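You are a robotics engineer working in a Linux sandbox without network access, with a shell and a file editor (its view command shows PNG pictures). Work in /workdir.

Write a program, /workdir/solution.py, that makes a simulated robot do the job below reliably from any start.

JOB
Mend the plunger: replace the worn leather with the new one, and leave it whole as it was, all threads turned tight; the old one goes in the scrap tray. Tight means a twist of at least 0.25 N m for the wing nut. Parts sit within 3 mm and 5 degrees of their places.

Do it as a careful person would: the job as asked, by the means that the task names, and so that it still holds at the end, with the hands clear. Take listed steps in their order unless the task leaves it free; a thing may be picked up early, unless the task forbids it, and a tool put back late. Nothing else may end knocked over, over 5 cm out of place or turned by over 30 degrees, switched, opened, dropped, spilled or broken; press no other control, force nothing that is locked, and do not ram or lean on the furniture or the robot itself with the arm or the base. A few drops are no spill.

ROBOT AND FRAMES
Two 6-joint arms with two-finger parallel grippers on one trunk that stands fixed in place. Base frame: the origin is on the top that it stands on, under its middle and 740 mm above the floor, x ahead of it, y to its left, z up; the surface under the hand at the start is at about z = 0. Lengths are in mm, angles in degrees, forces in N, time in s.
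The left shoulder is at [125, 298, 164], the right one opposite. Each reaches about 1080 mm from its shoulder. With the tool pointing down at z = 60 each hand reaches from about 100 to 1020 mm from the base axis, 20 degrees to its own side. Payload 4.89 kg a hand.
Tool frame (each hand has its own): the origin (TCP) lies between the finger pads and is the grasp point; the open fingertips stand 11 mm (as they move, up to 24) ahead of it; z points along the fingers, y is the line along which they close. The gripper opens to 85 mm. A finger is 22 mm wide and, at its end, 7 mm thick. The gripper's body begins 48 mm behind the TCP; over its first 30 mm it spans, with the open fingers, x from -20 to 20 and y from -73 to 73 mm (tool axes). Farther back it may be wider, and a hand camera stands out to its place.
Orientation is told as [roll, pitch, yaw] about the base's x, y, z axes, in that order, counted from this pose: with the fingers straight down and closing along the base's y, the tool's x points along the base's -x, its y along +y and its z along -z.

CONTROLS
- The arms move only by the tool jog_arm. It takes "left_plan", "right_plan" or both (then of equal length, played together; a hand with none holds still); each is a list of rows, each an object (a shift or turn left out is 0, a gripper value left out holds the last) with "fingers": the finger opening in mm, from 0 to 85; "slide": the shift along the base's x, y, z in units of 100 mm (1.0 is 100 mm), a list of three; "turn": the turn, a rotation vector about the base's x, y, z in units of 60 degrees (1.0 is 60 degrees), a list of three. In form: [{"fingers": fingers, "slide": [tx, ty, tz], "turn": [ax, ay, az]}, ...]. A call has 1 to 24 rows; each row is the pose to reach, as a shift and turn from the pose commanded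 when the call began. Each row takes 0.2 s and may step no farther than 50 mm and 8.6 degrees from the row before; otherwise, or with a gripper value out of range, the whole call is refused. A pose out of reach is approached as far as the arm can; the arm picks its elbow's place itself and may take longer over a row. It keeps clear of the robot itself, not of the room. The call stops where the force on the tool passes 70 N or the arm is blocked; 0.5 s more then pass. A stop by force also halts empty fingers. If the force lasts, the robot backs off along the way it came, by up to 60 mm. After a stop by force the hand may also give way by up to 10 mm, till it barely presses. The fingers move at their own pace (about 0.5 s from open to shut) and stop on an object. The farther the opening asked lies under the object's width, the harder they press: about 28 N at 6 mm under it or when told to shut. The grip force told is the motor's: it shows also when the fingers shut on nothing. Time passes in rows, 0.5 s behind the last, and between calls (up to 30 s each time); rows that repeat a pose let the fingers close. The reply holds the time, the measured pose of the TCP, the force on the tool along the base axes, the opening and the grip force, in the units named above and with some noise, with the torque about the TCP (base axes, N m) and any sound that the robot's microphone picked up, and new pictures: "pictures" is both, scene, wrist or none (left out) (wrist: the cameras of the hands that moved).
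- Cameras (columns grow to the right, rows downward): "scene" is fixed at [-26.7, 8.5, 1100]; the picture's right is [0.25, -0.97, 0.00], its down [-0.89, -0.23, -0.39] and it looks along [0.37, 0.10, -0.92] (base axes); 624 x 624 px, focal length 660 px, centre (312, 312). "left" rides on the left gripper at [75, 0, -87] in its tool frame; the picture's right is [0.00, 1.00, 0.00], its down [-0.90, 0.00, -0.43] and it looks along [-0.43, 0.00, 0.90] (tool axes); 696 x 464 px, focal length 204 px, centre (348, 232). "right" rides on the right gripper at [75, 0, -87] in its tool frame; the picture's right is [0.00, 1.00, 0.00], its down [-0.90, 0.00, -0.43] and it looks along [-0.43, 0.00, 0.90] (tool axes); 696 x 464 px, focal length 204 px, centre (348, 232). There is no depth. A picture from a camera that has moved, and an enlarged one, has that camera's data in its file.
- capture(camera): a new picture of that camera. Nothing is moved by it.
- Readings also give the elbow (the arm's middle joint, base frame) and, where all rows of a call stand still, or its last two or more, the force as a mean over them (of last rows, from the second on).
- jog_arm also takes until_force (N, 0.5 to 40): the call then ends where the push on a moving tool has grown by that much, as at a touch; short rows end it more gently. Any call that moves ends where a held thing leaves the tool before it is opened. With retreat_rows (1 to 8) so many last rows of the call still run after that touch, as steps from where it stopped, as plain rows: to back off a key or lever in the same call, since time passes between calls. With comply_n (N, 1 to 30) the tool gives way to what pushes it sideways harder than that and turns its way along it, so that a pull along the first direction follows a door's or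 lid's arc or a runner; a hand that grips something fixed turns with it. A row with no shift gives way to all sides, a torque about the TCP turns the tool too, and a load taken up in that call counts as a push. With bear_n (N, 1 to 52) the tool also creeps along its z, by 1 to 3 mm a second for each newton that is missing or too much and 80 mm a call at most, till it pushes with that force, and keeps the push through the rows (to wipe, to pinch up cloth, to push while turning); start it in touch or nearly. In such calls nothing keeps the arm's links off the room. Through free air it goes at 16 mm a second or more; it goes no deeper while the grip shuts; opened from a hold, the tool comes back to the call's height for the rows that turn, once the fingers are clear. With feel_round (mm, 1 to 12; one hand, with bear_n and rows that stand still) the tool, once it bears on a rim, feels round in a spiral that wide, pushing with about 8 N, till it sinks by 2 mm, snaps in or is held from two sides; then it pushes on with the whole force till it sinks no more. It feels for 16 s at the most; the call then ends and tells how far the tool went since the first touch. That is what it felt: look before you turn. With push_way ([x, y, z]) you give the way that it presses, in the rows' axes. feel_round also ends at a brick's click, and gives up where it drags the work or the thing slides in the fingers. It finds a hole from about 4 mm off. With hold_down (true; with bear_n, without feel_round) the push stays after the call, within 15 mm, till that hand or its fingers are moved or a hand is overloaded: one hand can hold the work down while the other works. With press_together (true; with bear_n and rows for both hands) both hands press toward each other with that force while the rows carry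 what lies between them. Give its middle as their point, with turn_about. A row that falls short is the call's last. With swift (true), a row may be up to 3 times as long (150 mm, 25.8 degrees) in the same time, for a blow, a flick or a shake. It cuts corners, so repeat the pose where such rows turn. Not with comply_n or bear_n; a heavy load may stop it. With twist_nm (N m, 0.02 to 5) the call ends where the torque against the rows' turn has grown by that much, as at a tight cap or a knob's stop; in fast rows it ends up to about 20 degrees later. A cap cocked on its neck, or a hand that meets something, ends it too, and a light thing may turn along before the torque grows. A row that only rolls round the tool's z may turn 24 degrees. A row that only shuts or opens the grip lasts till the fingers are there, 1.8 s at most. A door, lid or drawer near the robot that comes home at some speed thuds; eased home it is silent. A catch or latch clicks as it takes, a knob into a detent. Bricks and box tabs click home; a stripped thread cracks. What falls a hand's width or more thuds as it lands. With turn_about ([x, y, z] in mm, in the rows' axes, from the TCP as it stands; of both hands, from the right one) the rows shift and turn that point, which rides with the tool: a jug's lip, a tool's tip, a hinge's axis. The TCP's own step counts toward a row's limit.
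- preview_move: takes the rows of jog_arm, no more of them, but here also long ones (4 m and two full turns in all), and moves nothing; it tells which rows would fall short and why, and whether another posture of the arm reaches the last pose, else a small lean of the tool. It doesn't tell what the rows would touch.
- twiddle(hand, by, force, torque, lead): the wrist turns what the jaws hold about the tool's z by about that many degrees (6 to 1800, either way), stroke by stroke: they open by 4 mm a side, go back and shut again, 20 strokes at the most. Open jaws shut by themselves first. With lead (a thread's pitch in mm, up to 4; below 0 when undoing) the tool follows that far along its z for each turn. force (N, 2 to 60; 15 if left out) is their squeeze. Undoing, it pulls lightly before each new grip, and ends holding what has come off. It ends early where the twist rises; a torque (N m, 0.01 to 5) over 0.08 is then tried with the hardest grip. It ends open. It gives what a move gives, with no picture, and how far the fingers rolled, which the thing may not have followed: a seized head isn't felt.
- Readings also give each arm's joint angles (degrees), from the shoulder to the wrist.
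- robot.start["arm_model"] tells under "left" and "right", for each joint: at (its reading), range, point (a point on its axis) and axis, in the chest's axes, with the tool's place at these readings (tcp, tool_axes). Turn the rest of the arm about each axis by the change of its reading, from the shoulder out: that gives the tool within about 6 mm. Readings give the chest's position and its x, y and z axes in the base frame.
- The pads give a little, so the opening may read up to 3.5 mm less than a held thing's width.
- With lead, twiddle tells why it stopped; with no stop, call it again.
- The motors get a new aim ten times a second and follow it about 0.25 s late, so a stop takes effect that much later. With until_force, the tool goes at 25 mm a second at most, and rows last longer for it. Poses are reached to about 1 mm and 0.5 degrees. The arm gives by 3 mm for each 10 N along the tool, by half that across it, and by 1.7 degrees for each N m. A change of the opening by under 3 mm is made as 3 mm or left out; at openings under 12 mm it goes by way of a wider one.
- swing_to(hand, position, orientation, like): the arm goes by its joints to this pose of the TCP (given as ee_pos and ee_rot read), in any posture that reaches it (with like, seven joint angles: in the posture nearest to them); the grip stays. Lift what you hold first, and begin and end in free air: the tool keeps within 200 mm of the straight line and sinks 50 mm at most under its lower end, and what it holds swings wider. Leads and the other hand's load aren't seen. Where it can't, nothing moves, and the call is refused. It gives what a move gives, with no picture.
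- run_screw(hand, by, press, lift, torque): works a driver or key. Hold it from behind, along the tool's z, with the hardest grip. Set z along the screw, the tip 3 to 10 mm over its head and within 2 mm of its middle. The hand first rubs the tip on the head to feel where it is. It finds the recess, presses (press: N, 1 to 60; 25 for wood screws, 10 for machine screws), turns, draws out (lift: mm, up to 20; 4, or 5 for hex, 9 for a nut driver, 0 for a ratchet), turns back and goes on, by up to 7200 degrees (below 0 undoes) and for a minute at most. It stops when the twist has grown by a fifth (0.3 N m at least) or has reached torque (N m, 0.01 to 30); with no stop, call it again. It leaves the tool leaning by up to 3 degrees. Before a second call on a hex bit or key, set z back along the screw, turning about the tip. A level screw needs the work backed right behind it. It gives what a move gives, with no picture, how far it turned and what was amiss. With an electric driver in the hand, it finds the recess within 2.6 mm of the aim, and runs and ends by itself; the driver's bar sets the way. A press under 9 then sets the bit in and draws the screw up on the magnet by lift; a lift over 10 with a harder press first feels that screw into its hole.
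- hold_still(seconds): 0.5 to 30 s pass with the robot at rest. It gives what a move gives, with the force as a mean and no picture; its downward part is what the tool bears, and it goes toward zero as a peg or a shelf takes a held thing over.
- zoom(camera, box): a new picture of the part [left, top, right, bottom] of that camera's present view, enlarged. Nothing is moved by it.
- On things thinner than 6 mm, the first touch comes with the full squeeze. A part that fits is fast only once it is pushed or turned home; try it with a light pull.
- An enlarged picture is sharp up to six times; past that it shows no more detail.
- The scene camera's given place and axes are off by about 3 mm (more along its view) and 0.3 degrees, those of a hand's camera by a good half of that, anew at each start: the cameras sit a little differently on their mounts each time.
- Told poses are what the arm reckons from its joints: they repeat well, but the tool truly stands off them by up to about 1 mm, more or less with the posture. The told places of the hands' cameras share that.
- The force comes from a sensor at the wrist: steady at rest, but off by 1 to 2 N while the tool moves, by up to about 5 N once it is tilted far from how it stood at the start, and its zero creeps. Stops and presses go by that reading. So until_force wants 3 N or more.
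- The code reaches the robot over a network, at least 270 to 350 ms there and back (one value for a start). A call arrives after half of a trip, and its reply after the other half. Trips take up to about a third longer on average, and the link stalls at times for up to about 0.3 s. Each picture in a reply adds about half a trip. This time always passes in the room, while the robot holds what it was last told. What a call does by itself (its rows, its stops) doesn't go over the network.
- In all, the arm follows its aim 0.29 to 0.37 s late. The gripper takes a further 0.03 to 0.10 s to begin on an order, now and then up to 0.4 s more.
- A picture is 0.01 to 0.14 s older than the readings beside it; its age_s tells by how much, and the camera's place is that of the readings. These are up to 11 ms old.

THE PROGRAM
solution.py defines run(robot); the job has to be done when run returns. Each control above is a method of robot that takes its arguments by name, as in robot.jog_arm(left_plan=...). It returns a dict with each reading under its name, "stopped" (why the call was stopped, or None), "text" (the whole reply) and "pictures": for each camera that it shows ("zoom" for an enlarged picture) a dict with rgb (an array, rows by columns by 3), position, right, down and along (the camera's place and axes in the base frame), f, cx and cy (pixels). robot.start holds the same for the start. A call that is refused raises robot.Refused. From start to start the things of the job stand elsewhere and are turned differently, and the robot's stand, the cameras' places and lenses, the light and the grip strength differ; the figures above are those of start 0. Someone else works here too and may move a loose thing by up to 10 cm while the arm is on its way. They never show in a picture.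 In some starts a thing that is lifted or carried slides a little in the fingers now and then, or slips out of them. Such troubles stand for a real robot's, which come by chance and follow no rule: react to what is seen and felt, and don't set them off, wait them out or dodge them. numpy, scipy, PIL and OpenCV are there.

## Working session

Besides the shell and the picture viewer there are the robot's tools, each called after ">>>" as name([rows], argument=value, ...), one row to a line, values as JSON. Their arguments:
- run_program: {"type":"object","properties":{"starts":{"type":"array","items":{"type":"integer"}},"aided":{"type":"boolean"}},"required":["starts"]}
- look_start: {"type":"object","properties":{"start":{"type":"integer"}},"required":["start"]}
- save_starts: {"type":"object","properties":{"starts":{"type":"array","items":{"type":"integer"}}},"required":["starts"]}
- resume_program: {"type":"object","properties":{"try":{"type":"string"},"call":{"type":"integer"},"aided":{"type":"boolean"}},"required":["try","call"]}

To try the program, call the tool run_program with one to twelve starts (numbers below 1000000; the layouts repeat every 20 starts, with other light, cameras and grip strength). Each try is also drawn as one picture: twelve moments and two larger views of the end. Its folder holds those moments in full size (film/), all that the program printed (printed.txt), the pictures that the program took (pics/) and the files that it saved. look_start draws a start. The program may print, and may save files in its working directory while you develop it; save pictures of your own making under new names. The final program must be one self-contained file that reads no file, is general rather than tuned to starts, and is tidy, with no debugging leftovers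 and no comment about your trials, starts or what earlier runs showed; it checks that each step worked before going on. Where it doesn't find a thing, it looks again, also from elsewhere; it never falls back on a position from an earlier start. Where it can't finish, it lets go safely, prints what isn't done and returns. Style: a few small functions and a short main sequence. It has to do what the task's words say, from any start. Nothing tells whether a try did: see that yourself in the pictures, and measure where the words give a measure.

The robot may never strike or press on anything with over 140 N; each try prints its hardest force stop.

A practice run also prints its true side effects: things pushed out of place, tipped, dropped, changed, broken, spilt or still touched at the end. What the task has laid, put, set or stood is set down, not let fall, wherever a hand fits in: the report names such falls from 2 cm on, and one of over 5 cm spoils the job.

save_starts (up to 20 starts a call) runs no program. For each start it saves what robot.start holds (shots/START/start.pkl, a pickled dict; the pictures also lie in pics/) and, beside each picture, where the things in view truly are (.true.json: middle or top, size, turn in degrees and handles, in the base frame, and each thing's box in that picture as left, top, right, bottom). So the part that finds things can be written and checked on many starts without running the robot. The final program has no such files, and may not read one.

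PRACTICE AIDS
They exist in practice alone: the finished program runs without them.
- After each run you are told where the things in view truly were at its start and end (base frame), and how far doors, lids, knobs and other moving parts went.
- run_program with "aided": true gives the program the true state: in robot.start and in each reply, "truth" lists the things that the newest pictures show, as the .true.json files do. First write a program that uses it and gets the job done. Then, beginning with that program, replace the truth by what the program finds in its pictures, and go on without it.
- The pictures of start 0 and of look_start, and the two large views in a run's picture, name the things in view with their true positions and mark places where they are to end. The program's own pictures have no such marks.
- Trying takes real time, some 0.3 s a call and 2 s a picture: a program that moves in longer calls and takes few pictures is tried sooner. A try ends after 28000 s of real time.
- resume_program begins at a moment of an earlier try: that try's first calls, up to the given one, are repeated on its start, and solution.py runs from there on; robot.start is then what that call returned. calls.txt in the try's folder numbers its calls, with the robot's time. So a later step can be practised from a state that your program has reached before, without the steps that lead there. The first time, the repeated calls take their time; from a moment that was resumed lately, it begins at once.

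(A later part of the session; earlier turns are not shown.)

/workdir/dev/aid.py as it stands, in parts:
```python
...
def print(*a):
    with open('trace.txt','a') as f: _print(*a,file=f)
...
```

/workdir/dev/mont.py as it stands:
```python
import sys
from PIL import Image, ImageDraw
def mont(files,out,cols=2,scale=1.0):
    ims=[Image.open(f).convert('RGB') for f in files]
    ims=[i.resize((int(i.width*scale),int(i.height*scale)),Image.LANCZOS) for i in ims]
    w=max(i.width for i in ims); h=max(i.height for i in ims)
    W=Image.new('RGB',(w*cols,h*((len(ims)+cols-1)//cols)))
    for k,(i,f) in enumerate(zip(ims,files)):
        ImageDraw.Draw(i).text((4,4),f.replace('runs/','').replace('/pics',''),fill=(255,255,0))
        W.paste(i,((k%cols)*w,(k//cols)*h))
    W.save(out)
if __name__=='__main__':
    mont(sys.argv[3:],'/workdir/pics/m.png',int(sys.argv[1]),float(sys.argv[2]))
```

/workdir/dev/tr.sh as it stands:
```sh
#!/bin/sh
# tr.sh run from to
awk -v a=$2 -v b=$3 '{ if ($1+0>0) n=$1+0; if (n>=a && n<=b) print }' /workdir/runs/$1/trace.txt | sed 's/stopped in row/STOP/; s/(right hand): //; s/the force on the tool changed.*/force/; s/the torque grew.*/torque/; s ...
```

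```bash
cd /workdir; cat > dev/T.sh <<'E'
#!/bin/sh
sh /workdir/dev/tr.sh $1 $2 $3 220 | grep -v preview | sed 's/ Tz=[-0-9.]*//; s/ t=[0-9.]*//; s/\.0\b//g; s/  */ /g; s/until_force/uf/' | cut -c1-${4:-150}
E
sh dev/T.sh 040_start60 460 464 200; sh dev/T.sh 040_start61 422 425 200; echo; sh dev/T.sh 040_start64 278 425 | grep -E "SEE new|SETB|STOP" | grep -v "s=0.[0-3]" | cut -c1-130; echo; sh dev/T.sh 040_start60 372 393 | grep -E "SEE|SETB|STOP|bear" | cut -c1-140
```

```text
460 n=6 p=[360.4,-500.3,90.6] r=[-0.4,0,-35.1] F=[0.5,-0.5,0.1] gap=58.5 g=0.1
461 pic113 SEE wing nut [ 349.9 -490.2 0. -29.4 0. ] s=0.21 c=0.83 true [359, -499, 8] 56 tilt 120
461 pic113 SEE wing nut (fallen) [ 355.3 -489.8 0. -149.9 -21.3] s=0.25 c=0.83 true [359, -499, 8] 56 tilt 120
461 pic113 SEE wing nut (fallen) [ 361.4 -500.9 0. -124.2 0.3] s=0.52 c=1.00 true [359, -499, 8] 56 tilt 120
462 n=2 {'f': 58} p=[360.4,-500.3,90.5] r=[-0.4,0,-35.1] F=[0.3,-0.7,0.1] gap=58.5 g=0
463 n=5 p=[360.1,-500,178.8] r=[-0.4,0,-35.1] F=[0.3,-1,0.1] gap=58.5 g=0
464 n=24 p=[363,-498.8,179] r=[0.1,0,135.6] F=[-0.2,-1,0.3] gap=58.5 g=0.1 right hand out of reach, approached as far as the arm can: row 23 (row 23: joint 6 at its 
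SETBACK the right arm did not get where it was sent
422 pic95 SEE wing nut [ 351.1 -495. 0. -59.1 0. ] s=0.20 c=0.83 true [356, -497, 9] -124 tilt 97
422 pic95 SEE wing nut (fallen) [ 360.5 -497.6 0. -124.2 15.7] s=0.67 c=1.00 true [356, -497, 9] -124 tilt 97
422 pic95 SEE wing nut (fallen) [ 361.8 -500.7 0. -130.1 0.6] s=0.38 c=1.00 true [356, -497, 9] -124 tilt 97
423 n=2 {'f': 58} p=[360.1,-499.9,90.1] r=[0.1,0,-34.9] F=[-0.4,0.5,-0.5] gap=58.8 g=0
424 n=5 p=[360.3,-499.7,179.2] r=[0.1,0,-34.9] F=[-0.1,0.4,-1.1] gap=58.8 g=0
425 n=24 p=[362.6,-496.2,178.9] r=[0.4,0.2,136.1] F=[-0.9,0.1,-1.4] gap=58.8 g=0.2 right hand out of reach, approached as far as the arm can: row 23 (row 23: joint 6 at its 
SETBACK the right arm did not get where it was sent

SETBACK INJECTED new l at [ 0. 0. 158.]
286 pic62 SEE new leather [ 235.7 -139.9 0. 0. 0. ] s=0.44 c=1.00 true [233, -142, 40] 79 tilt 174
286 pic62 SEE new leather (fallen) [ 238. -138.1 0. 0. 0. ] s=0.50 c=1.00 true [233, -142, 40] 79 tilt 174
288 pic63 SEE new leather [ 232.8 -141.7 0. 0. 0. ] s=0.48 c=1.00 true [233, -142, 40] 79 tilt 174
288 pic63 SEE new leather (fallen) [ 235.1 -139.5 0. 0. 0. ] s=0.40 c=1.00 true [233, -142, 40] 79 tilt 174
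SETBACK the new leather is not where it should be
307 pic69 SEE new leather [ 232.8 -140.3 0. 0. 0. ] s=0.52 c=0.92 true [233, -142, 40] 79 tilt 174
307 pic69 SEE new leather (fallen) [ 233.6 -138.8 0. 0. 0. ] s=0.44 c=1.00 true [233, -142, 40] 79 tilt 174
309 pic70 SEE new leather [ 232.4 -141.9 0. 0. 0. ] s=0.49 c=1.00 true [233, -142, 40] 79 tilt 174
309 pic70 SEE new leather (fallen) [ 233.2 -143.3 0. 0. 0. ] s=0.41 c=1.00 true [233, -142, 40] 79 tilt 174
317 pic72 SEE new leather [ 234.8 -144.6 11.5 0. 0. ] s=0.40 c=0.92 true [233, -142, 40] 79 tilt 174
327 pic73 SEE new leather HELD [ 303.1 -150.1 163.6 -30. -2.9] s=0.43 c=0.67 true [303, -149, 186] 78 tilt 174
329 pic74 SEE new leather HELD [ 307.2 -151.9 143.9 -30. -7.5] s=0.45 c=0.67 true [304, -149, 168] 78 tilt 174
332 n=19 {'uf': 4} p=[306,-149.7,129] r=[0.3,7.2,-30] F=[0.3,0.1,0.7] gap=55.7 g=7.4 STOP 7 force
335 pic75 SEE new leather HELD [ 310.9 -153.4 157.4 -30. -19. ] s=0.45 c=0.67 true [305, -149, 183] 78 tilt 175
337 pic76 SEE new leather HELD [ 300.8 -147.3 149.6 -30. 15.6] s=0.48 c=0.67 true [306, -150, 173] 78 tilt 160
340 n=19 {'uf': 6} p=[305.8,-149.9,125.7] r=[0,10.6,-29.9] F=[0.4,-0.8,-0.1] gap=54.7 g=6.5 STOP 10 force
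343 pic77 SEE new leather HELD [ 301.7 -148.1 166. -30. 5.4] s=0.53 c=0.83 true [305, -149, 186] 76 tilt 179
345 pic78 SEE new leather HELD [ 307.2 -151.3 140.2 -30. 3.6] s=0.53 c=0.83 true [306, -150, 167] 76 tilt 174
352 pic79 SEE new leather [ 307.7 -150. 102.4 0. 0. ] s=0.53 c=1.00 true [304, -150, 117] 73 tilt 180
SETBACK the new leather does not sit on the plunger
355 pic80 SEE new leather [ 307.7 -150. 102.5 0. 0. ] s=0.53 c=1.00 true [304, -150, 117] 73 tilt 180
356 pic81 SEE new leather [ 307.7 -150.1 102.5 0. 0. ] s=0.54 c=1.00 true [304, -150, 117] 73 tilt 180
364 pic82 SEE new leather HELD [ 300.1 -150.7 149.3 0. 0.7] s=0.54 c=0.75 true [301, -150, 171] 73 tilt 180
366 pic83 SEE new leather HELD [ 305.3 -150.7 145.9 0. 0.5] s=0.58 c=0.75 true [306, -150, 168] 73 tilt 180
369 n=19 {'uf': 4} p=[309,-150,128.4] r=[0.2,-0.3,0] F=[-0.4,0.3,0.7] gap=55.3 g=6.8 STOP 17 force
SETBACK the new leather does not sit on the plunger
384 pic87 SEE new leather HELD [ 298.3 -150.2 149.4 0. 5.7] s=0.52 c=0.42 true [302, -150, 170] 74 tilt 180
386 pic88 SEE new leather HELD [ 305.1 -150.4 146.1 0. -0.5] s=0.49 c=0.67 true [307, -150, 166] 74 tilt 175
388 n=20 {'uf': 4} p=[307.8,-150.1,162.8] r=[0.1,-5.6,0] F=[-0.3,-0.1,1.2] gap=55.3 g=7.4 STOP 14 force
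391 pic89 SEE new leather HELD [ 307. -150.5 156.8 0. -2.7] s=0.52 c=0.75 true [307, -150, 178] 74 tilt 175
393 pic90 SEE new leather HELD [ 308.9 -150.3 143.1 0. -7.9] s=0.55 c=0.67 true [304, -150, 168] 74 tilt 175
396 n=19 {'uf': 6} p=[306.6,-150.2,146.5] r=[0.2,1.9,0.1] F=[0.5,-0.1,0.7] gap=54.7 g=6.3 STOP 8 force
399 pic91 SEE new leather HELD [ 300.4 -150.6 162.8 0. 5.4] s=0.54 c=0.50 true [304, -150, 182] 78 tilt 178
401 pic92 SEE new leather HELD [ 306.4 -150.2 144.4 0. -2.7] s=0.52 c=0.75 true [306, -150, 166] 78 tilt 176
404 n=19 {'uf': 9} p=[305.9,-149.8,129.8] r=[0.1,-3.4,0.1] F=[0.2,0.5,1.6] gap=54.7 g=6.5 STOP 18 force
407 pic93 SEE new leather [ 307.7 -150.1 103.4 0. 0. ] s=0.47 c=1.00 true [305, -150, 117] 79 tilt 180
SETBACK the new leather does not sit on the plunger
410 pic94 SEE new leather [ 307.7 -150. 103.4 0. 0. ] s=0.46 c=1.00 true [305, -150, 117] 79 tilt 180
411 pic95 SEE new leather [ 307.7 -150. 103.4 0. 0. ] s=0.46 c=1.00 true [305, -150, 117] 79 tilt 180
419 pic96 SEE new leather HELD [ 297.7 -150.2 152.6 0. 5.7] s=0.55 c=0.25 true [302, -150, 171] 79 tilt 180
421 pic97 SEE new leather HELD [ 305.2 -150.5 146. 0. -1.1] s=0.50 c=0.67 true [307, -150, 166] 79 tilt 174
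423 n=20 {'uf': 4} p=[308.3,-149.9,161.5] r=[0.2,-5.6,0.1] F=[-0.4,0.4,0.8] gap=54.3 g=6.2 STOP 13 force

372 n=22 {'bear_n': 5,'push_way': [0,0,-1]} p=[253.8,49.2,170.3] r=[0.1,3.4,12.3] F=[0.7,-0.3,3.7] gap=46.5 g=27.3
377 pic79 SEE wing nut HELD [253.5 50. 155.8 180. -0.4] s=0.39 c=1.00 true [258, 51, 175] 90 tilt 8
379 pic80 SEE wing nut HELD [255.5 49.1 145.5 180. 0. ] s=0.41 c=1.00 true [259, 50, 165] 90 tilt 8
381 n=18 {'uf': 6} p=[259,49,169.9] r=[0,3.3,179.7] F=[-0.2,-0.5,1.6] gap=46.5 g=26.4 STOP 12 force
382 n=22 {'bear_n': 5,'push_way': [0,0,-1]} p=[251.5,49.2,169.8] r=[0.1,3.1,11.7] F=[0.4,0.1,3.1] gap=46.5 g=26.7
387 pic81 SEE wing nut HELD [254. 49.1 157.9 180. -2. ] s=0.41 c=1.00 true [259, 50, 177] 91 tilt 7
389 pic82 SEE wing nut HELD [253.4 49. 144.2 180. -4.6] s=0.41 c=1.00 true [259, 50, 165] 91 tilt 7
391 n=18 {'uf': 9} p=[258.1,48.8,169.5] r=[0.4,7.8,180] F=[0.5,-0.9,1.1] gap=46.5 g=26.5 STOP 14 force
392 n=22 {'bear_n': 5,'push_way': [0,0,-1]} p=[252.9,49.8,169.6] r=[0.3,8.1,11.8] F=[0.3,0.8,4.5] gap=46.5 g=27.4
SETBACK the wing nut does not go onto the stud
```

```bash
cd /workdir; python3 - <<'E'
import glob,re,collections,numpy as np
D=collections.defaultdict(list)
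for f in glob.glob('runs/03[25]_*/trace.txt')+glob.glob('runs/040_*/trace.txt'):
    for l in open(f):
        m=re.search(r'SEE (\w+ \w+) HELD .* s=([\d.]+).* tilt (\d+)',l)
        if m: D[m[1],int(m[3])>60].append(float(m[2]))
for k,v in D.items(): print(k,len(v),np.sort(v)[:8],np.median(v),max(v))
E
sh dev/T.sh 040_start66 360 600 | grep -E -B1 "SETB" | grep -v '^--' | grep -v SETB | cut -c1-130;  sh dev/T.sh 040_start66 366 372 | grep SEE | tail -3; python3 dev/mont.py 2 0.7 $(ls runs/040_start66/pics/*_zoom.png | sed -n '91,92p')
```

```text
('new leather', False) 36 [0.83 0.85 0.89 0.89 0.89 0.9  0.9  0.9 ] 0.935 1.02
('follower plate', False) 36 [0.69 0.69 0.71 0.71 0.72 0.75 0.76 0.77] 0.8 0.88
('wing nut', False) 44 [0.34 0.37 0.38 0.39 0.4  0.41 0.41 0.41] 0.71 0.79
('new leather', True) 20 [0.43 0.45 0.45 0.48 0.49 0.5  0.5  0.51] 0.52 0.58
372 n=9 {'uf': 10} p=[199.1,45.2,47.1] r=[0.5,-0.4,34.2] F=[0.4,-0.7,2.6] gap=58.2 g=0.5 STOP 5 force
402 n=9 {'uf': 10} p=[199,44.5,46.7] r=[0.5,0.1,33.6] F=[0.1,-0.8,2.9] gap=58.2 g=0.2 STOP 5 force
430 n=9 {'uf': 10} p=[201.6,46.5,47.5] r=[0.4,14.8,33.3] F=[-0.9,-0.4,0.4] gap=58.2 g=0.1 STOP 5 force
456 n=9 {'uf': 10} p=[199.1,44.7,41] r=[0.2,0,32.6] F=[0.4,-0.8,2.6] gap=58.2 g=0.5 STOP 6 force
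485 n=14 {'uf': 12} p=[205.3,48.6,90.7] r=[0,24.6,32.3] F=[-0.9,-1,0.7] gap=7 g=0.1
508 n=9 {'uf': 10} p=[220,61,46] r=[0.3,0.2,-48.2] F=[-0.4,-1,2] gap=60.8 g=0.1 STOP 7 force
531 n=9 {'uf': 10} p=[219.5,60.7,46.1] r=[-0.4,0,131.9] F=[0,-0.9,2.1] gap=60.8 g=0.5 STOP 8 force
555 n=9 {'uf': 10} p=[219,60.9,46.3] r=[0.4,0.3,-48.2] F=[-0.8,-2.7,6.9] gap=60.2 g=0.1 STOP 8 force
581 n=12 {'uf': 12} p=[222.5,58.5,96] r=[0.6,15.1,-47.9] F=[-0.1,-2.1,0.3] gap=38.4 g=0
369 pic87 SEE wing nut [213.2 51.5 1. -33.4 0. ] s=0.22 c=0.75 true [205, 45, 9] 122 tilt 97
369 pic87 SEE wing nut (fallen) [198.4 44.3 2.4 123.8 -16.7] s=0.69 c=0.67 true [205, 45, 9] 122 tilt 97
369 pic87 SEE wing nut (fallen) [200.1 44.5 3.9 125.7 -16.7] s=0.42 c=0.67 true [205, 45, 9] 122 tilt 97
```

View /workdir/pics/m.png

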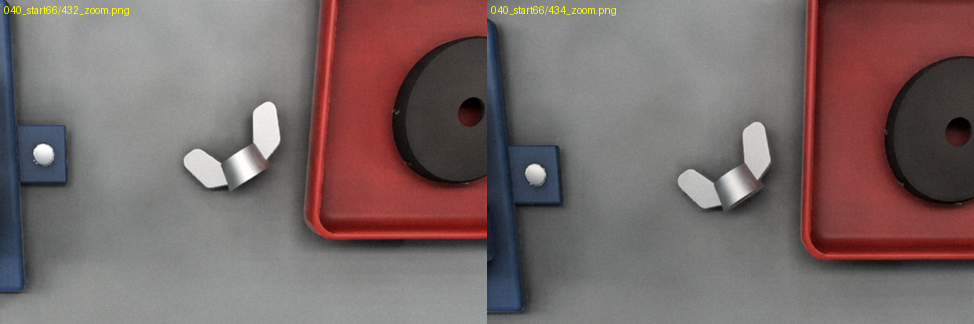

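```bash
cd /workdir; grep -H "SEE wing nut HELD" runs/022_*/trace.txt runs/03[25]_*/trace.txt runs/040_*/trace.txt | awk -F's=' '{ if ($2+0<0.55) print }' | sed 's/runs.//; s/.trace.txt//; s/SEE wing nut HELD//; s/\.0\b//g; s/  */ /g' | cut -c1-130; grep -h "SEE new leather HELD" runs/022_*/trace.txt | grep -o 's=[0-9.]*' | sort | head -3; sh dev/T.sh 040_start60 355 371 | grep -E "SEE|'f'|uf" | cut -c1-130; python3 dev/mont.py 3 0.7 $(ls runs/040_start60/pics/*_zoom.png | sed -n '76,77p;79p')
```

```text
022_start25:96 pic8 [200.6 -99.1 164. 180. -3.7] s=0.49 c=0.67 true [206, -99, 183] 92 tilt 4
040_start60:366 pic77 [253.9 49.1 158.8 180. -3.3] s=0.47 c=1.00 true [254, 50, 171] 90 tilt 5
040_start60:368 pic78 [251.9 49.4 141.5 180. 1.3] s=0.49 c=1.00 true [254, 51, 158] 90 tilt 6
040_start60:377 pic79 [253.5 50. 155.8 180. -0.4] s=0.39 c=1.00 true [258, 51, 175] 90 tilt 8
040_start60:379 pic80 [255.5 49.1 145.5 180. 0. ] s=0.41 c=1.00 true [259, 50, 165] 90 tilt 8
040_start60:387 pic81 [254. 49.1 157.9 180. -2. ] s=0.41 c=1.00 true [259, 50, 177] 91 tilt 7
040_start60:389 pic82 [253.4 49. 144.2 180. -4.6] s=0.41 c=1.00 true [259, 50, 165] 91 tilt 7
040_start64:541 pic129 [ 300. -150.6 152.2 180. -3.7] s=0.40 c=1.00 true [305, -150, 170] 90 tilt 6
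040_start64:544 pic130 [ 304.4 -150.3 145.8 180. 0.6] s=0.42 c=1.00 true [308, -150, 165] 90 tilt 8
040_start64:553 pic131 [ 303.9 -150.6 157.4 180. -3.3] s=0.38 c=1.00 true [309, -151, 177] 90 tilt 7
040_start64:555 pic132 [ 305.1 -150.5 147. 180. -0.2] s=0.42 c=1.00 true [309, -151, 167] 90 tilt 7
040_start64:563 pic133 [ 302.2 -151. 156.9 180. -8.1] s=0.37 c=0.92 true [309, -151, 177] 90 tilt 10
040_start64:565 pic134 [ 305.2 -150. 147.4 180. 0.2] s=0.34 c=1.00 true [308, -150, 168] 88 tilt 12
s=0.83
s=0.83
s=0.84
355 n=12 {'uf': 12} p=[275.7,169.9,71.6] r=[0,0.1,-1.6] F=[0,-0.1,1.3] gap=60.3 g=0
356 pic76 SEE wing nut [274.5 170.6 1.3 -0.9 0. ] s=0.73 c=1.00 true [275, 172, 12] -91 tilt 0
356 pic76 SEE wing nut (fallen) [ 270.2 159.5 -4.6 -134.8 -37.1] s=0.26 c=0.92 true [275, 172, 12] -91 tilt 0
356 pic76 SEE wing nut (fallen) [273.2 170.6 13.8 -91.4 -1.4] s=0.37 c=0.92 true [275, 172, 12] -91 tilt 0
357 n=2 {'f': 60} p=[275.7,169.9,71.7] r=[0,0.1,-1.6] F=[0.3,-0.4,1.6] gap=60.3 g=0
359 n=9 {'uf': 10} p=[274.8,170.4,30.8] r=[0,0.1,-1.1] F=[0.3,-0.7,0.8] gap=60.3 g=0
360 n=2 {'f': 38} p=[274.8,170.4,31.1] r=[0,0.1,-1.1] F=[0.2,-0.6,1.7] gap=46.8 g=27.9
361 n=14 {'uf': 12} p=[274.3,170.2,94.5] r=[0,0.1,-1.1] F=[0.1,-0.3,0.1] gap=46.8 g=28.2
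366 pic77 SEE wing nut HELD [253.9 49.1 158.8 180. -3.3] s=0.47 c=1.00 true [254, 50, 171] 90 tilt 5
368 pic78 SEE wing nut HELD [251.9 49.4 141.5 180. 1.3] s=0.49 c=1.00 true [254, 51, 158] 90 tilt 6
371 n=18 {'uf': 4} p=[256.7,49,170.3] r=[0,3.7,-179.8] F=[0.4,-0.9,1.4] gap=46.5 g=27.3 STOP 10 force
```

View /workdir/pics/m.png

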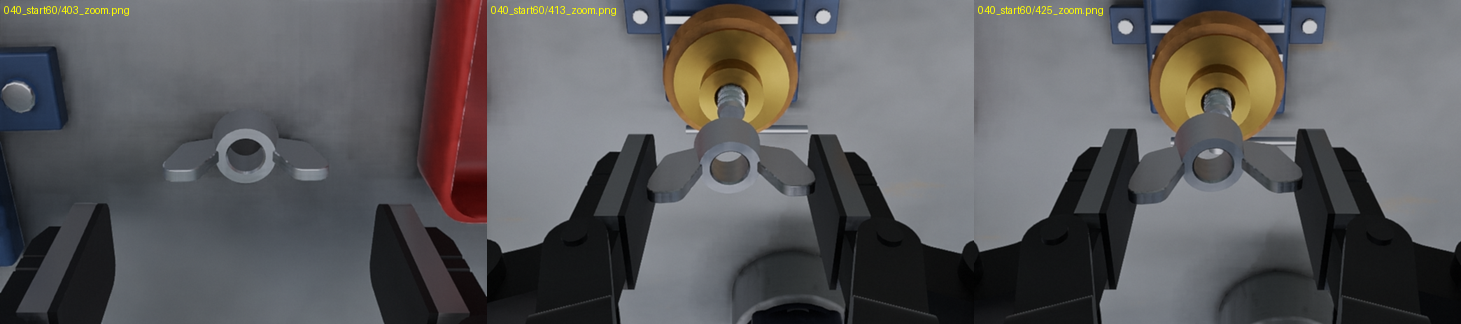

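```bash
cd /workdir; ls; ls dev; wc -l dev/main.py; sed -n 1,400p dev/main.py
```

```text
dev
pics
runs
shots
solution.py
start0
T.sh
aid.py
cal.pkl
data.py
dbg.py
e1.py
e2.py
e3.py
e4.py
e5.py
e6.py
e7.py
e8.py
ex.py
geo.py
geo2.py
geo3.py
geo4.py
inj.py
lib.py
main.py
main_v1.py
mk.sh
mont.py
rep.py
s.py
s30.py
s31.py
shots.py
show.py
t1.py
t2.py
t3.py
t4.py
t5.py
t6.py
t7.py
t8.py
t9.py
tq.sh
tr.sh
vis.py
752 dev/main.py
"""Mend the plunger.

The right hand unscrews the wing nut, lifts off the follower plate and lays the worn leather in the
scrap tray; then it puts on the new leather, the plate and the nut, and turns the nut tight.
Things are found by fitting their outlines to the pictures of the hand's camera. Each step begins
with a look, so that after a setback it can simply be begun again.

A pose is [x, y, z, yaw, lean] in mm and degrees; a thing's pose is that of the middle of its underside.
"""
from collections import Counter, namedtuple
from contextlib import suppress
from itertools import product

import cv2
import numpy as np
from scipy.spatial import cKDTree
from scipy.spatial.transform import Rotation

UP = np.array([0.0, 0.0, 1.0])
HOVER, CLEAR, HIGH = 146, 158, 310      # heights: just over the stud, over the plunger, over the leaflet
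TRAY_FLOOR = 4
PITCH = 1.5
TIGHT = 0.5                             # N m, well over the 0.25 that is asked
TRIES = 10
PARKING_PATH = [(380, 690, 420, 27, 0), (170, 825, 420, 62, 0), (-97, 809, 420, 100, 0)]
TILES = np.array(list(product((230, 490, -30), (0, -340, 340))), float)     # the table, picture by picture
BESIDE = np.array([(20, 125), (20, -135), (0, 260), (0, -220)])             # the plunger, to lay parts down
WORKROOM = np.array([(360, -500), (360, -600)])                             # where the arm can lean far over
HAND_BULK = np.array([(x, y, 80) for x in (-20, 20) for y in (-73, -35, 0, 35, 73)]
                     + [(x, y, 110) for x in (-100, -60) for y in (-25, 25)], float)


class Setback(Exception):
    """A step did not work this time."""


def turn(pose):
    return Rotation.from_euler("ZY", np.asarray(pose)[..., 3:], degrees=True)


def pose_at(place, z, yaw=0.0, lean=0.0):
    return np.array([place[0], place[1], z, yaw, lean], float)


def above(pose, height):
    return pose + [0, 0, height, 0, 0]


def apart(a, b):
    """The distance over the table."""
    return np.linalg.norm(a[..., :2] - b[..., :2], axis=-1)


def wrap(angle, least, period=180):
    return (angle - least) % period + least


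def grid(reach, step):
    """All offsets within plus and minus reach, a step apart."""
    axes = [np.arange(-n, n + 1) * s for n, s in zip(np.ceil(np.divide(reach, step)), step)]
    return np.stack(np.meshgrid(*axes, indexing="ij"), -1).reshape(-1, len(axes))


# ------------------------------------------------------------------ the things

def ring(radius, z, wall=False):
    """Samples of a round edge: point, tangent, and the normal of the face on which the edge shows."""
    angle = np.radians(np.arange(0, 360, 10))
    out = np.stack([np.cos(angle), np.sin(angle), 0 * angle], 1)
    return np.stack([radius * out + z * UP, np.cross(UP, out), out if wall else UP + 0 * out], 1)


def outline(corners, normal, count):
    """Samples, as for a ring, of the straight edges through these corners."""
    corners = np.array(corners, float)
    return np.array([[a + (b - a) * (k + 0.5) / count, (b - a) / np.linalg.norm(b - a), normal]
                     for a, b in zip(corners, corners[1:]) for k in range(count)])


def raised(edges, z):
    return edges + [z * UP, 0 * UP, 0 * UP]


def upright_wings():
    edges = []
    for face, side in product((-1, 1), repeat=2):
        corners = [(1.85 * face, side * r, z) for r, z in WING]
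        edges += [outline(corners[:4], (face, 0, 0), 4), outline(corners[3:], UP, 5)]
    return np.vstack(edges)


def tipped_nut(tilt):
    """The edges of the nut, tipped so far that its wings point toward +y."""
    wings = [outline([(side * r, -1.85, z) for r, z in WING], (0, -1, 0), 4) for side in (-1, 1)]
    edges = raised(np.vstack([*wings, ring(10.5, 0, True)[::2], ring(9, 12, True)[::2]]), -16)
    edges = edges @ Rotation.from_euler("x", tilt, degrees=True).as_matrix()
    return raised(edges, -edges[:, 0, 2].min())


WING = [(11, 4), (18.5, 6), (23, 17.5), (23.2, 23.1), (14.6, 23.6), (8.9, 13.2)]
HUB = np.vstack([ring(10.5, 0, True), ring(9, 12), ring(5.9, 12)])
CUP = np.vstack([ring(29, 0, True), ring(27.5, 15.5), ring(5.7, 17.2)])
CUP_OVER = np.vstack([ring(29, 17), ring(26, 17), ring(5.7, 3)])
DISC = np.vstack([ring(23.5, 2.9), ring(12.5, 5.1, True), ring(12.5, 15), ring(6.7, 15)])
DISC_OVER = np.vstack([ring(23.5, 15), ring(6.7, 15)])
RIM = outline([(55, 65, 28), (-55, 65, 28), (-55, -65, 28), (55, -65, 28), (55, 65, 28)], UP, 20)
STACK = np.vstack([raised(CUP[:72], -17), DISC[:72], raised(HUB, 15)])

# face: radius and height of a circle that shows the colour; turns: the yaw and lean that tell in its looks;
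# seat: its height on the plunger; depth: how far under the TCP its underside is held;
# opening, squeeze: of the fingers, to take it; fallen: the shapes that it has once it has fallen over
Thing = namedtuple("Thing", "name edges colour face radius turns seat depth opening squeeze fallen",
                   defaults=[(0, 0), 0, 0, 0, 0, ()])


def part(*upright, fallen, **changes):
    thing = Thing(*upright)
    return thing._replace(fallen=[thing._replace(edges=edges, **changes) for edges in fallen])


NUT = part("wing nut", np.vstack([HUB, upright_wings()]), "grey", (7.5, 12), 23.5, (90, 0), 126, 31, 60, 38,
           fallen=[tipped_nut(95), tipped_nut(120)], turns=(180, 18), depth=21, opening=58, squeeze=8)
PLATE = part("follower plate", DISC, "brass", (19, 4), 23.5, (0, 0), 111, 29.5, 40, 15,
             fallen=[DISC_OVER], face=(19, 15), depth=24, opening=62, squeeze=39)
WORN = part("worn leather", CUP, "black", (25.5, 16), 29, (0, 0), 94, 23, 72, 54, fallen=[CUP_OVER])
NEW = part("new leather", CUP, "tan", (25.5, 16), 29, (0, 0), 94, 25, 74, 52, fallen=[CUP_OVER], depth=22)
PLUNGER = Thing("plunger", STACK, "brass", (19, 4), 23.5, seat=111)
TRAY = Thing("scrap tray", RIM, "red", (45, 10), 55, (90, 0))

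# lowest and highest hue, saturation and brightness (the table's is 1)
COLOURS = {"grey": ((0, 0, 0.45), (360, 0.3, 9)), "black": ((0, 0, 0), (360, 0.6, 0.7)),
           "brass": ((34, 0.4, 0.3), (60, 1, 9)), "tan": ((17, 0.4, 0.3), (36, 1, 9)),
           "red": ((-20, 0.4, 0.3), (14, 1, 9))}

Sighting = namedtuple("Sighting", "shape pose score")


# ------------------------------------------------------------------ seeing

class View:
    """A picture of the hand's camera, made ready for fitting outlines to it."""

    def __init__(self, picture, eye, grey):
        self.eye = eye
        self.axes = np.array([picture[key] for key in ("right", "down", "along")])
        self.f, self.centre = picture["f"], np.array([picture["cx"], picture["cy"]]) - 0.5
        rgb = (picture["rgb"] / grey).astype(np.float32)
        self.hsv = cv2.cvtColor(cv2.GaussianBlur(rgb, (0, 0), 1.5), cv2.COLOR_RGB2HSV)
        smooth = cv2.GaussianBlur(np.sqrt(rgb), (0, 0), 1)
        gx, gy = cv2.Sobel(smooth, -1, 1, 0), cv2.Sobel(smooth, -1, 0, 1)
        self.contrast = (gx * gx + gy * gy).sum(2)
        scale = cv2.GaussianBlur(self.contrast, (0, 0), 2.5) + 0.5 * self.contrast + 0.006
        self.edges = np.dstack([(gy * gy - gx * gx).sum(2), (-2 * gx * gy).sum(2)]) / scale[..., None]

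    def pixels(self, points):
        seen = (points - self.eye) @ self.axes.T
        return (self.centre + self.f * seen[..., :2] / np.maximum(seen[..., 2:], 1)).astype(np.float32)

    def shows(self, mask, points):
        """Whether each point lies in the picture and on the mask."""
        at = np.clip(np.round(self.pixels(points)).astype(int) + 1, 0, np.add(mask.shape[::-1], 1))
        return np.pad(mask, 1)[at[..., 1], at[..., 0]]

    def coloured(self, colour):
        low, high = np.array(COLOURS[colour])
        hsv = np.dstack([wrap(self.hsv[..., 0], low[0], 360), self.hsv[..., 1:]])
        return ((hsv >= low) & (hsv <= high)).all(2)

    def colour_share(self, thing, poses):
        """How much of the thing's top has its colour, for each pose."""
        return self.shows(self.coloured(thing.colour), ring(*thing.face)[::3, 0] + poses[..., None, :3]).mean(-1)

    def room(self, points):
        """The distance from each point on the table to the nearest place that isn't seen to be bare."""
        bare = self.coloured("grey") & (cv2.dilate(self.contrast, np.ones((3, 3))) < 0.2)
        table = points.mean(0) * [1, 1, 0] + grid((250, 250, 0), (2, 2, 1))
        return cKDTree(table[~self.shows(bare, table), :2]).query(points[:, :2])[0]

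    def match(self, edges, poses, blur):
        """How well the picture's edges, blurred by so many mm, follow these edges, for each pose."""
        pixels_per_mm = self.f / np.linalg.norm(poses[:, :3].mean(0) - self.eye)
        image = cv2.GaussianBlur(self.edges, (0, 0), max(blur * pixels_per_mm, 0.1))
        scores = []
        for chunk in np.array_split(poses, len(poses) // 1000 + 1):
            points, tangents, normals = edges.swapaxes(0, 1)[:, None] @ turn(chunk).inv().as_matrix()
            points += chunk[:, None, :3]
            facing = ((self.eye - points) * normals).sum(2) > 0
            at = self.pixels(points)
            dx, dy = np.moveaxis(self.pixels(points + 0.5 * tangents) - at, 2, 0)
            a, b = np.moveaxis(cv2.remap(image, at, None, cv2.INTER_LINEAR), 2, 0)
            along = (a * (dx * dx - dy * dy) + b * 2 * dx * dy) / (dx * dx + dy * dy + 1e-6)
            scores.append((along * facing).sum(1) / np.maximum(facing.sum(1), 1))
        return np.concatenate(scores)

    def fit(self, shape, guess, reach):
        """The best pose within reach of the guess (along the guess's own axes), from coarse to fine."""
        step = np.array([1, 1, 1, 5, 5]) * shape.radius / 20
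        while np.prod(2 * np.divide(reach, step) + 1) > 40000:
            step = step * 1.1
        offsets = grid(reach, step)
        for _ in range(6):
            poses = guess + np.hstack([turn(guess * [0, 0, 0, 1, 0]).apply(offsets[:, :3]), offsets[:, 3:]])
            scores = self.match(shape.edges, poses, step[0] / 2)
            step = step / 2
            offsets = offsets[np.argsort(-scores)[:8], None] + grid(np.sign(reach) * step, step)
            offsets = np.unique(offsets.reshape(-1, 5).round(4), axis=0)
        return Sighting(shape, poses[scores.argmax()], scores.max())

    def locate(self, shape, guess, spread, height, least):
        """The sighting of that shape near the guess, or None. Steel mirrors its surroundings: any colour will do."""
        seen = self.fit(shape, guess * [1, 1, 1, 0, 0], (spread, spread, height, *shape.turns))
        coloured = shape.colour == "grey" or self.colour_share(shape, seen.pose) >= 0.3
        return seen if seen.score >= least and coloured else None

    def candidates(self, shape, centre):
        """The three likeliest poses of that shape in a wide area around the centre."""
        step = shape.radius / 11
        poses = centre + grid((170, 240, 0, 0, 0), (step, step, 1, 1, 1))
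        poses = poses[self.colour_share(shape, poses) >= 0.5]
        if shape.turns[1] and len(poses):
            poses = poses[self.room(poses[:, :3]) < 8]
            poses = (poses[:, None] + grid((0, 0, 0, 180, 0), (1, 1, 1, 12, 1))).reshape(-1, 5)
        found = []
        if len(poses):
            scores = self.match(HUB if shape is NUT else shape.edges, poses, step / 2)
            scores += 0.2 * self.colour_share(shape, poses)
            while len(found) < 3 and scores.max() > 0.2:
                found.append(poses[scores.argmax()])
                scores[apart(poses, found[-1]) < shape.radius] = 0
        return found


# ------------------------------------------------------------------ moving

class Hand:
    """An arm with its camera. Moves take its working point, the underside of what it holds, to a pose."""

    def __init__(self, robot, side):
        self.robot, self.side, self.reply = robot, side, robot.start
        self.place, self.facing = self.measured()           # the TCP, as commanded
        self.offset, self.tilt = -30 * UP, 0.0              # the working point, in the hand's axes
        self.load = None
        self.camera, self.grey = robot.start["pictures"][side], None
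        self.mount = self.facing.inv().apply(self.camera["position"] - self.place)
        self.camera_axes = self.facing.inv().apply([self.camera[key] for key in ("right", "down", "along")])

    def read(self, name):
        return np.array(self.reply[f"{self.side}_{name}"], float)

    def measured(self):
        return self.read("ee_pos"), Rotation.from_euler("xyz", self.read("ee_rot"), degrees=True)

    @property
    def pose(self):
        yaw, lean, _ = self.facing.as_euler("ZYX", degrees=True)
        return np.array([*self.place + self.facing.apply(self.offset), wrap(yaw, -145, 360), lean + self.tilt])

    def prepare(self, thing, lean=0.0):
        """Sets the working point to where the thing's underside will be in a grip with this lean."""
        pads = thing.depth - 14 + 0.1 * abs(lean)
        self.offset, self.tilt = -14 * UP - turn([0, 0, 0, 0, lean]).inv().apply(pads * UP), -lean

    def plan(self, poses):
        """The rows that lead through these poses, and the TCP's place and rotation in the last."""
        facings = turn(poses - [0, 0, 0, 0, self.tilt])
        places = poses[:, :3] - facings.apply(self.offset)
        slides, turns = (places - self.place) / 100, (facings * self.facing.inv()).as_rotvec(degrees=True) / 60
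        rows = [{"slide": slide, "turn": twist} for slide, twist in zip(slides.tolist(), turns.tolist())]
        return {f"{self.side}_plan": rows}, (places[-1], facings[-1])

    def reaches(self, pose):
        rows, _ = self.plan(np.array([above(pose, CLEAR), pose]))
        return "every row is in reach" in self.robot.preview_move(**rows)["text"]

    def jog(self, poses, **guard):
        """Runs through the poses and keeps track of the commanded pose. False if the guard stopped it."""
        rows, (place, facing) = self.plan(poses)
        self.reply = self.robot.jog_arm(**rows, **guard)
        stopped = self.reply["stopped"] or ""
        short = "out of reach" in self.reply["text"]
        if "row's line" in stopped:
            way = place - self.place
            place = self.place + way * (way @ (self.read("ee_pos") - self.place)) / (way @ way)
        elif stopped or short or "bear_n" in guard:
            place, facing = self.measured()
        self.place, self.facing = place, facing
        if "left the tool" in stopped:
            raise Setback("a part slipped out of the fingers")
        if stopped and not guard or short and np.linalg.norm(self.pose - poses[-1]) > 8:
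            raise Setback(f"the {self.side} arm did not get where it was sent")
        return not stopped

    def move(self, goal, step=40, degrees=8, **guard):
        """Goes straight to the pose, by so many mm and degrees a row. False if the guard stopped it."""
        way = goal - self.pose
        count = int(np.ceil(max(np.linalg.norm(way[:3]) / step, np.linalg.norm(way[3:]) / degrees, 1)))
        path = np.vstack([np.linspace(self.pose, goal, count + 1)[1:], goal])
        if not all(self.jog(poses, **guard) for poses in np.array_split(path, (len(path) + 23) // 24)):
            return False
        place, facing = self.measured()
        astray = max(np.linalg.norm(place - self.place), np.degrees((facing * self.facing.inv()).magnitude()))
        if not guard and 0.9 < astray < 8 and np.linalg.norm(self.read("ft_force")) < 3:
            self.place, self.facing = place, facing
            self.jog(np.array([goal, goal]))
        return True

    def feel_to(self, z):
        """Goes straight up or down to that height, slowly enough to stop at whatever is in the way."""
        if not self.move(above(self.pose, z - self.pose[2]), 5, until_force=12):
            raise Setback("something is in the way of the hand")

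    def roll(self, yaw):
        """Turns on the spot, which an upright hand may do faster."""
        self.move(pose_at(self.pose, self.pose[2], yaw), degrees=8 if self.tilt or abs(self.pose[4]) > 0.5 else 20)

    def travel(self, goal):
        """Goes to the pose: if that lies elsewhere on the table, then up, across and down."""
        if apart(goal, self.pose) > 12 or abs(goal[3] - self.pose[3]) > 20:
            level = max(self.pose[2], goal[2], CLEAR)
            if level > self.pose[2] + 5:
                self.move(above(self.pose, level - self.pose[2]), 25)
            self.move(above(goal, level - goal[2]))
        if np.abs(goal - self.pose).max() > 0.3:
            self.move(goal, 20)

    def grip(self, opening):
        self.reply = self.robot.jog_arm(**{f"{self.side}_plan": [{"fingers": float(opening)}] * 2})
        return self.read("finger_gap")

    def let_go(self, opening):
        self.grip(opening)
        self.load, self.offset, self.tilt = None, -30 * UP, 0.0

    def holds(self):
        return self.load is not None and self.read("gripper_force") > 2

    def look(self, pose, radius):
        """An enlarged picture that shows about that radius around the pose."""
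        place, facing = self.measured()
        ray = self.camera_axes @ (facing.inv().apply(pose[:3] + 10 * UP - place) - self.mount)
        scale, size = self.camera["f"] / max(ray[2], 1), np.array(self.camera["rgb"].shape[1::-1])
        half = np.round(np.clip(2 * scale * radius / size[1], 1 / 6, 1) * size / 2)
        middle = np.clip(np.round(size / 2 + scale * ray[:2]), half, size - half)
        box = [int(edge) for edge in (*middle - half, *middle + half)]
        picture = self.robot.zoom(camera=self.side, box=box)["pictures"]["zoom"]
        if self.grey is None:
            self.grey = np.median(picture["rgb"].reshape(-1, 3), axis=0)
        return View(picture, place + facing.apply(self.mount), self.grey)

    def inspect(self, thing, guess, height=0):
        """The sighting of a thing near the guess, or None. It counts as fallen only if that fits much better."""
        view, spread = self.look(guess, 1.7 * thing.radius + 8), 0.2 * thing.radius + 7
        sightings = [view.locate(thing, guess, spread, height, 0.4),
                     *(view.locate(shape, guess, spread, height, 0.48) for shape in thing.fallen)]
        return max(filter(None, sightings), key=lambda s: s.score * (1 if s.shape is thing else 0.75), default=None)

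    def check_load(self):
        """Sees how the load sits in the fingers, and sets the working point by it."""
        thing = self.load
        squash = min(1.0, (self.read("finger_gap") + 0.5) / 58) if thing is NEW else 1.0
        shape = thing._replace(edges=thing.edges * [1, squash, 1])
        seen = self.look(self.pose, 48).fit(shape, self.pose, (7, 1, 7, 0, 18))
        if seen.score < 0.3 or not self.holds():
            raise Setback(f"the {thing.name} is not in the fingers as it should be")
        place, facing = self.measured()
        self.offset = facing.inv().apply(seen.pose[:3] - place)
        askew = seen.pose[4] - self.pose[4]
        self.tilt += askew if abs(askew) > 3 else 0


# ------------------------------------------------------------------ the job

class Job:
    def __init__(self, robot):
        self.robot, self.hand = robot, Hand(robot, "right")
        self.axis = None        # of the plunger
        self.last_seen = {}
        self.grips_tried = Counter()

    # Finding

    def vantage(self, place):
        """Takes the camera high over the place, as near as the arm easily gets."""
        self.hand.travel(pose_at(np.clip(place[:2] + [75, 0], (240, -200), (430, 240)), HIGH))

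    def find(self, thing, z=0):
        """Searches the table for the thing, from where it was last seen outward; two viewpoints must agree."""
        last = self.last_seen.get(thing.name, TILES[0])[:2]
        tiles = [last, *sorted(TILES[apart(TILES, last) > 30], key=lambda tile: apart(tile, last))]
        for aside, tile in product(((0, -50), (60, 90)), tiles):
            self.vantage(tile + aside)
            view = self.hand.look(pose_at(tile, z), 190)
            for shape in (thing, *thing.fallen):
                for guess in view.candidates(shape, pose_at(tile, z)):
                    if seen := self.hand.inspect(thing, guess):
                        self.vantage(seen.pose)
                        with suppress(Setback):
                            return self.confirm(thing, seen.pose)
        raise Setback(f"the {thing.name} is nowhere to be seen")
```

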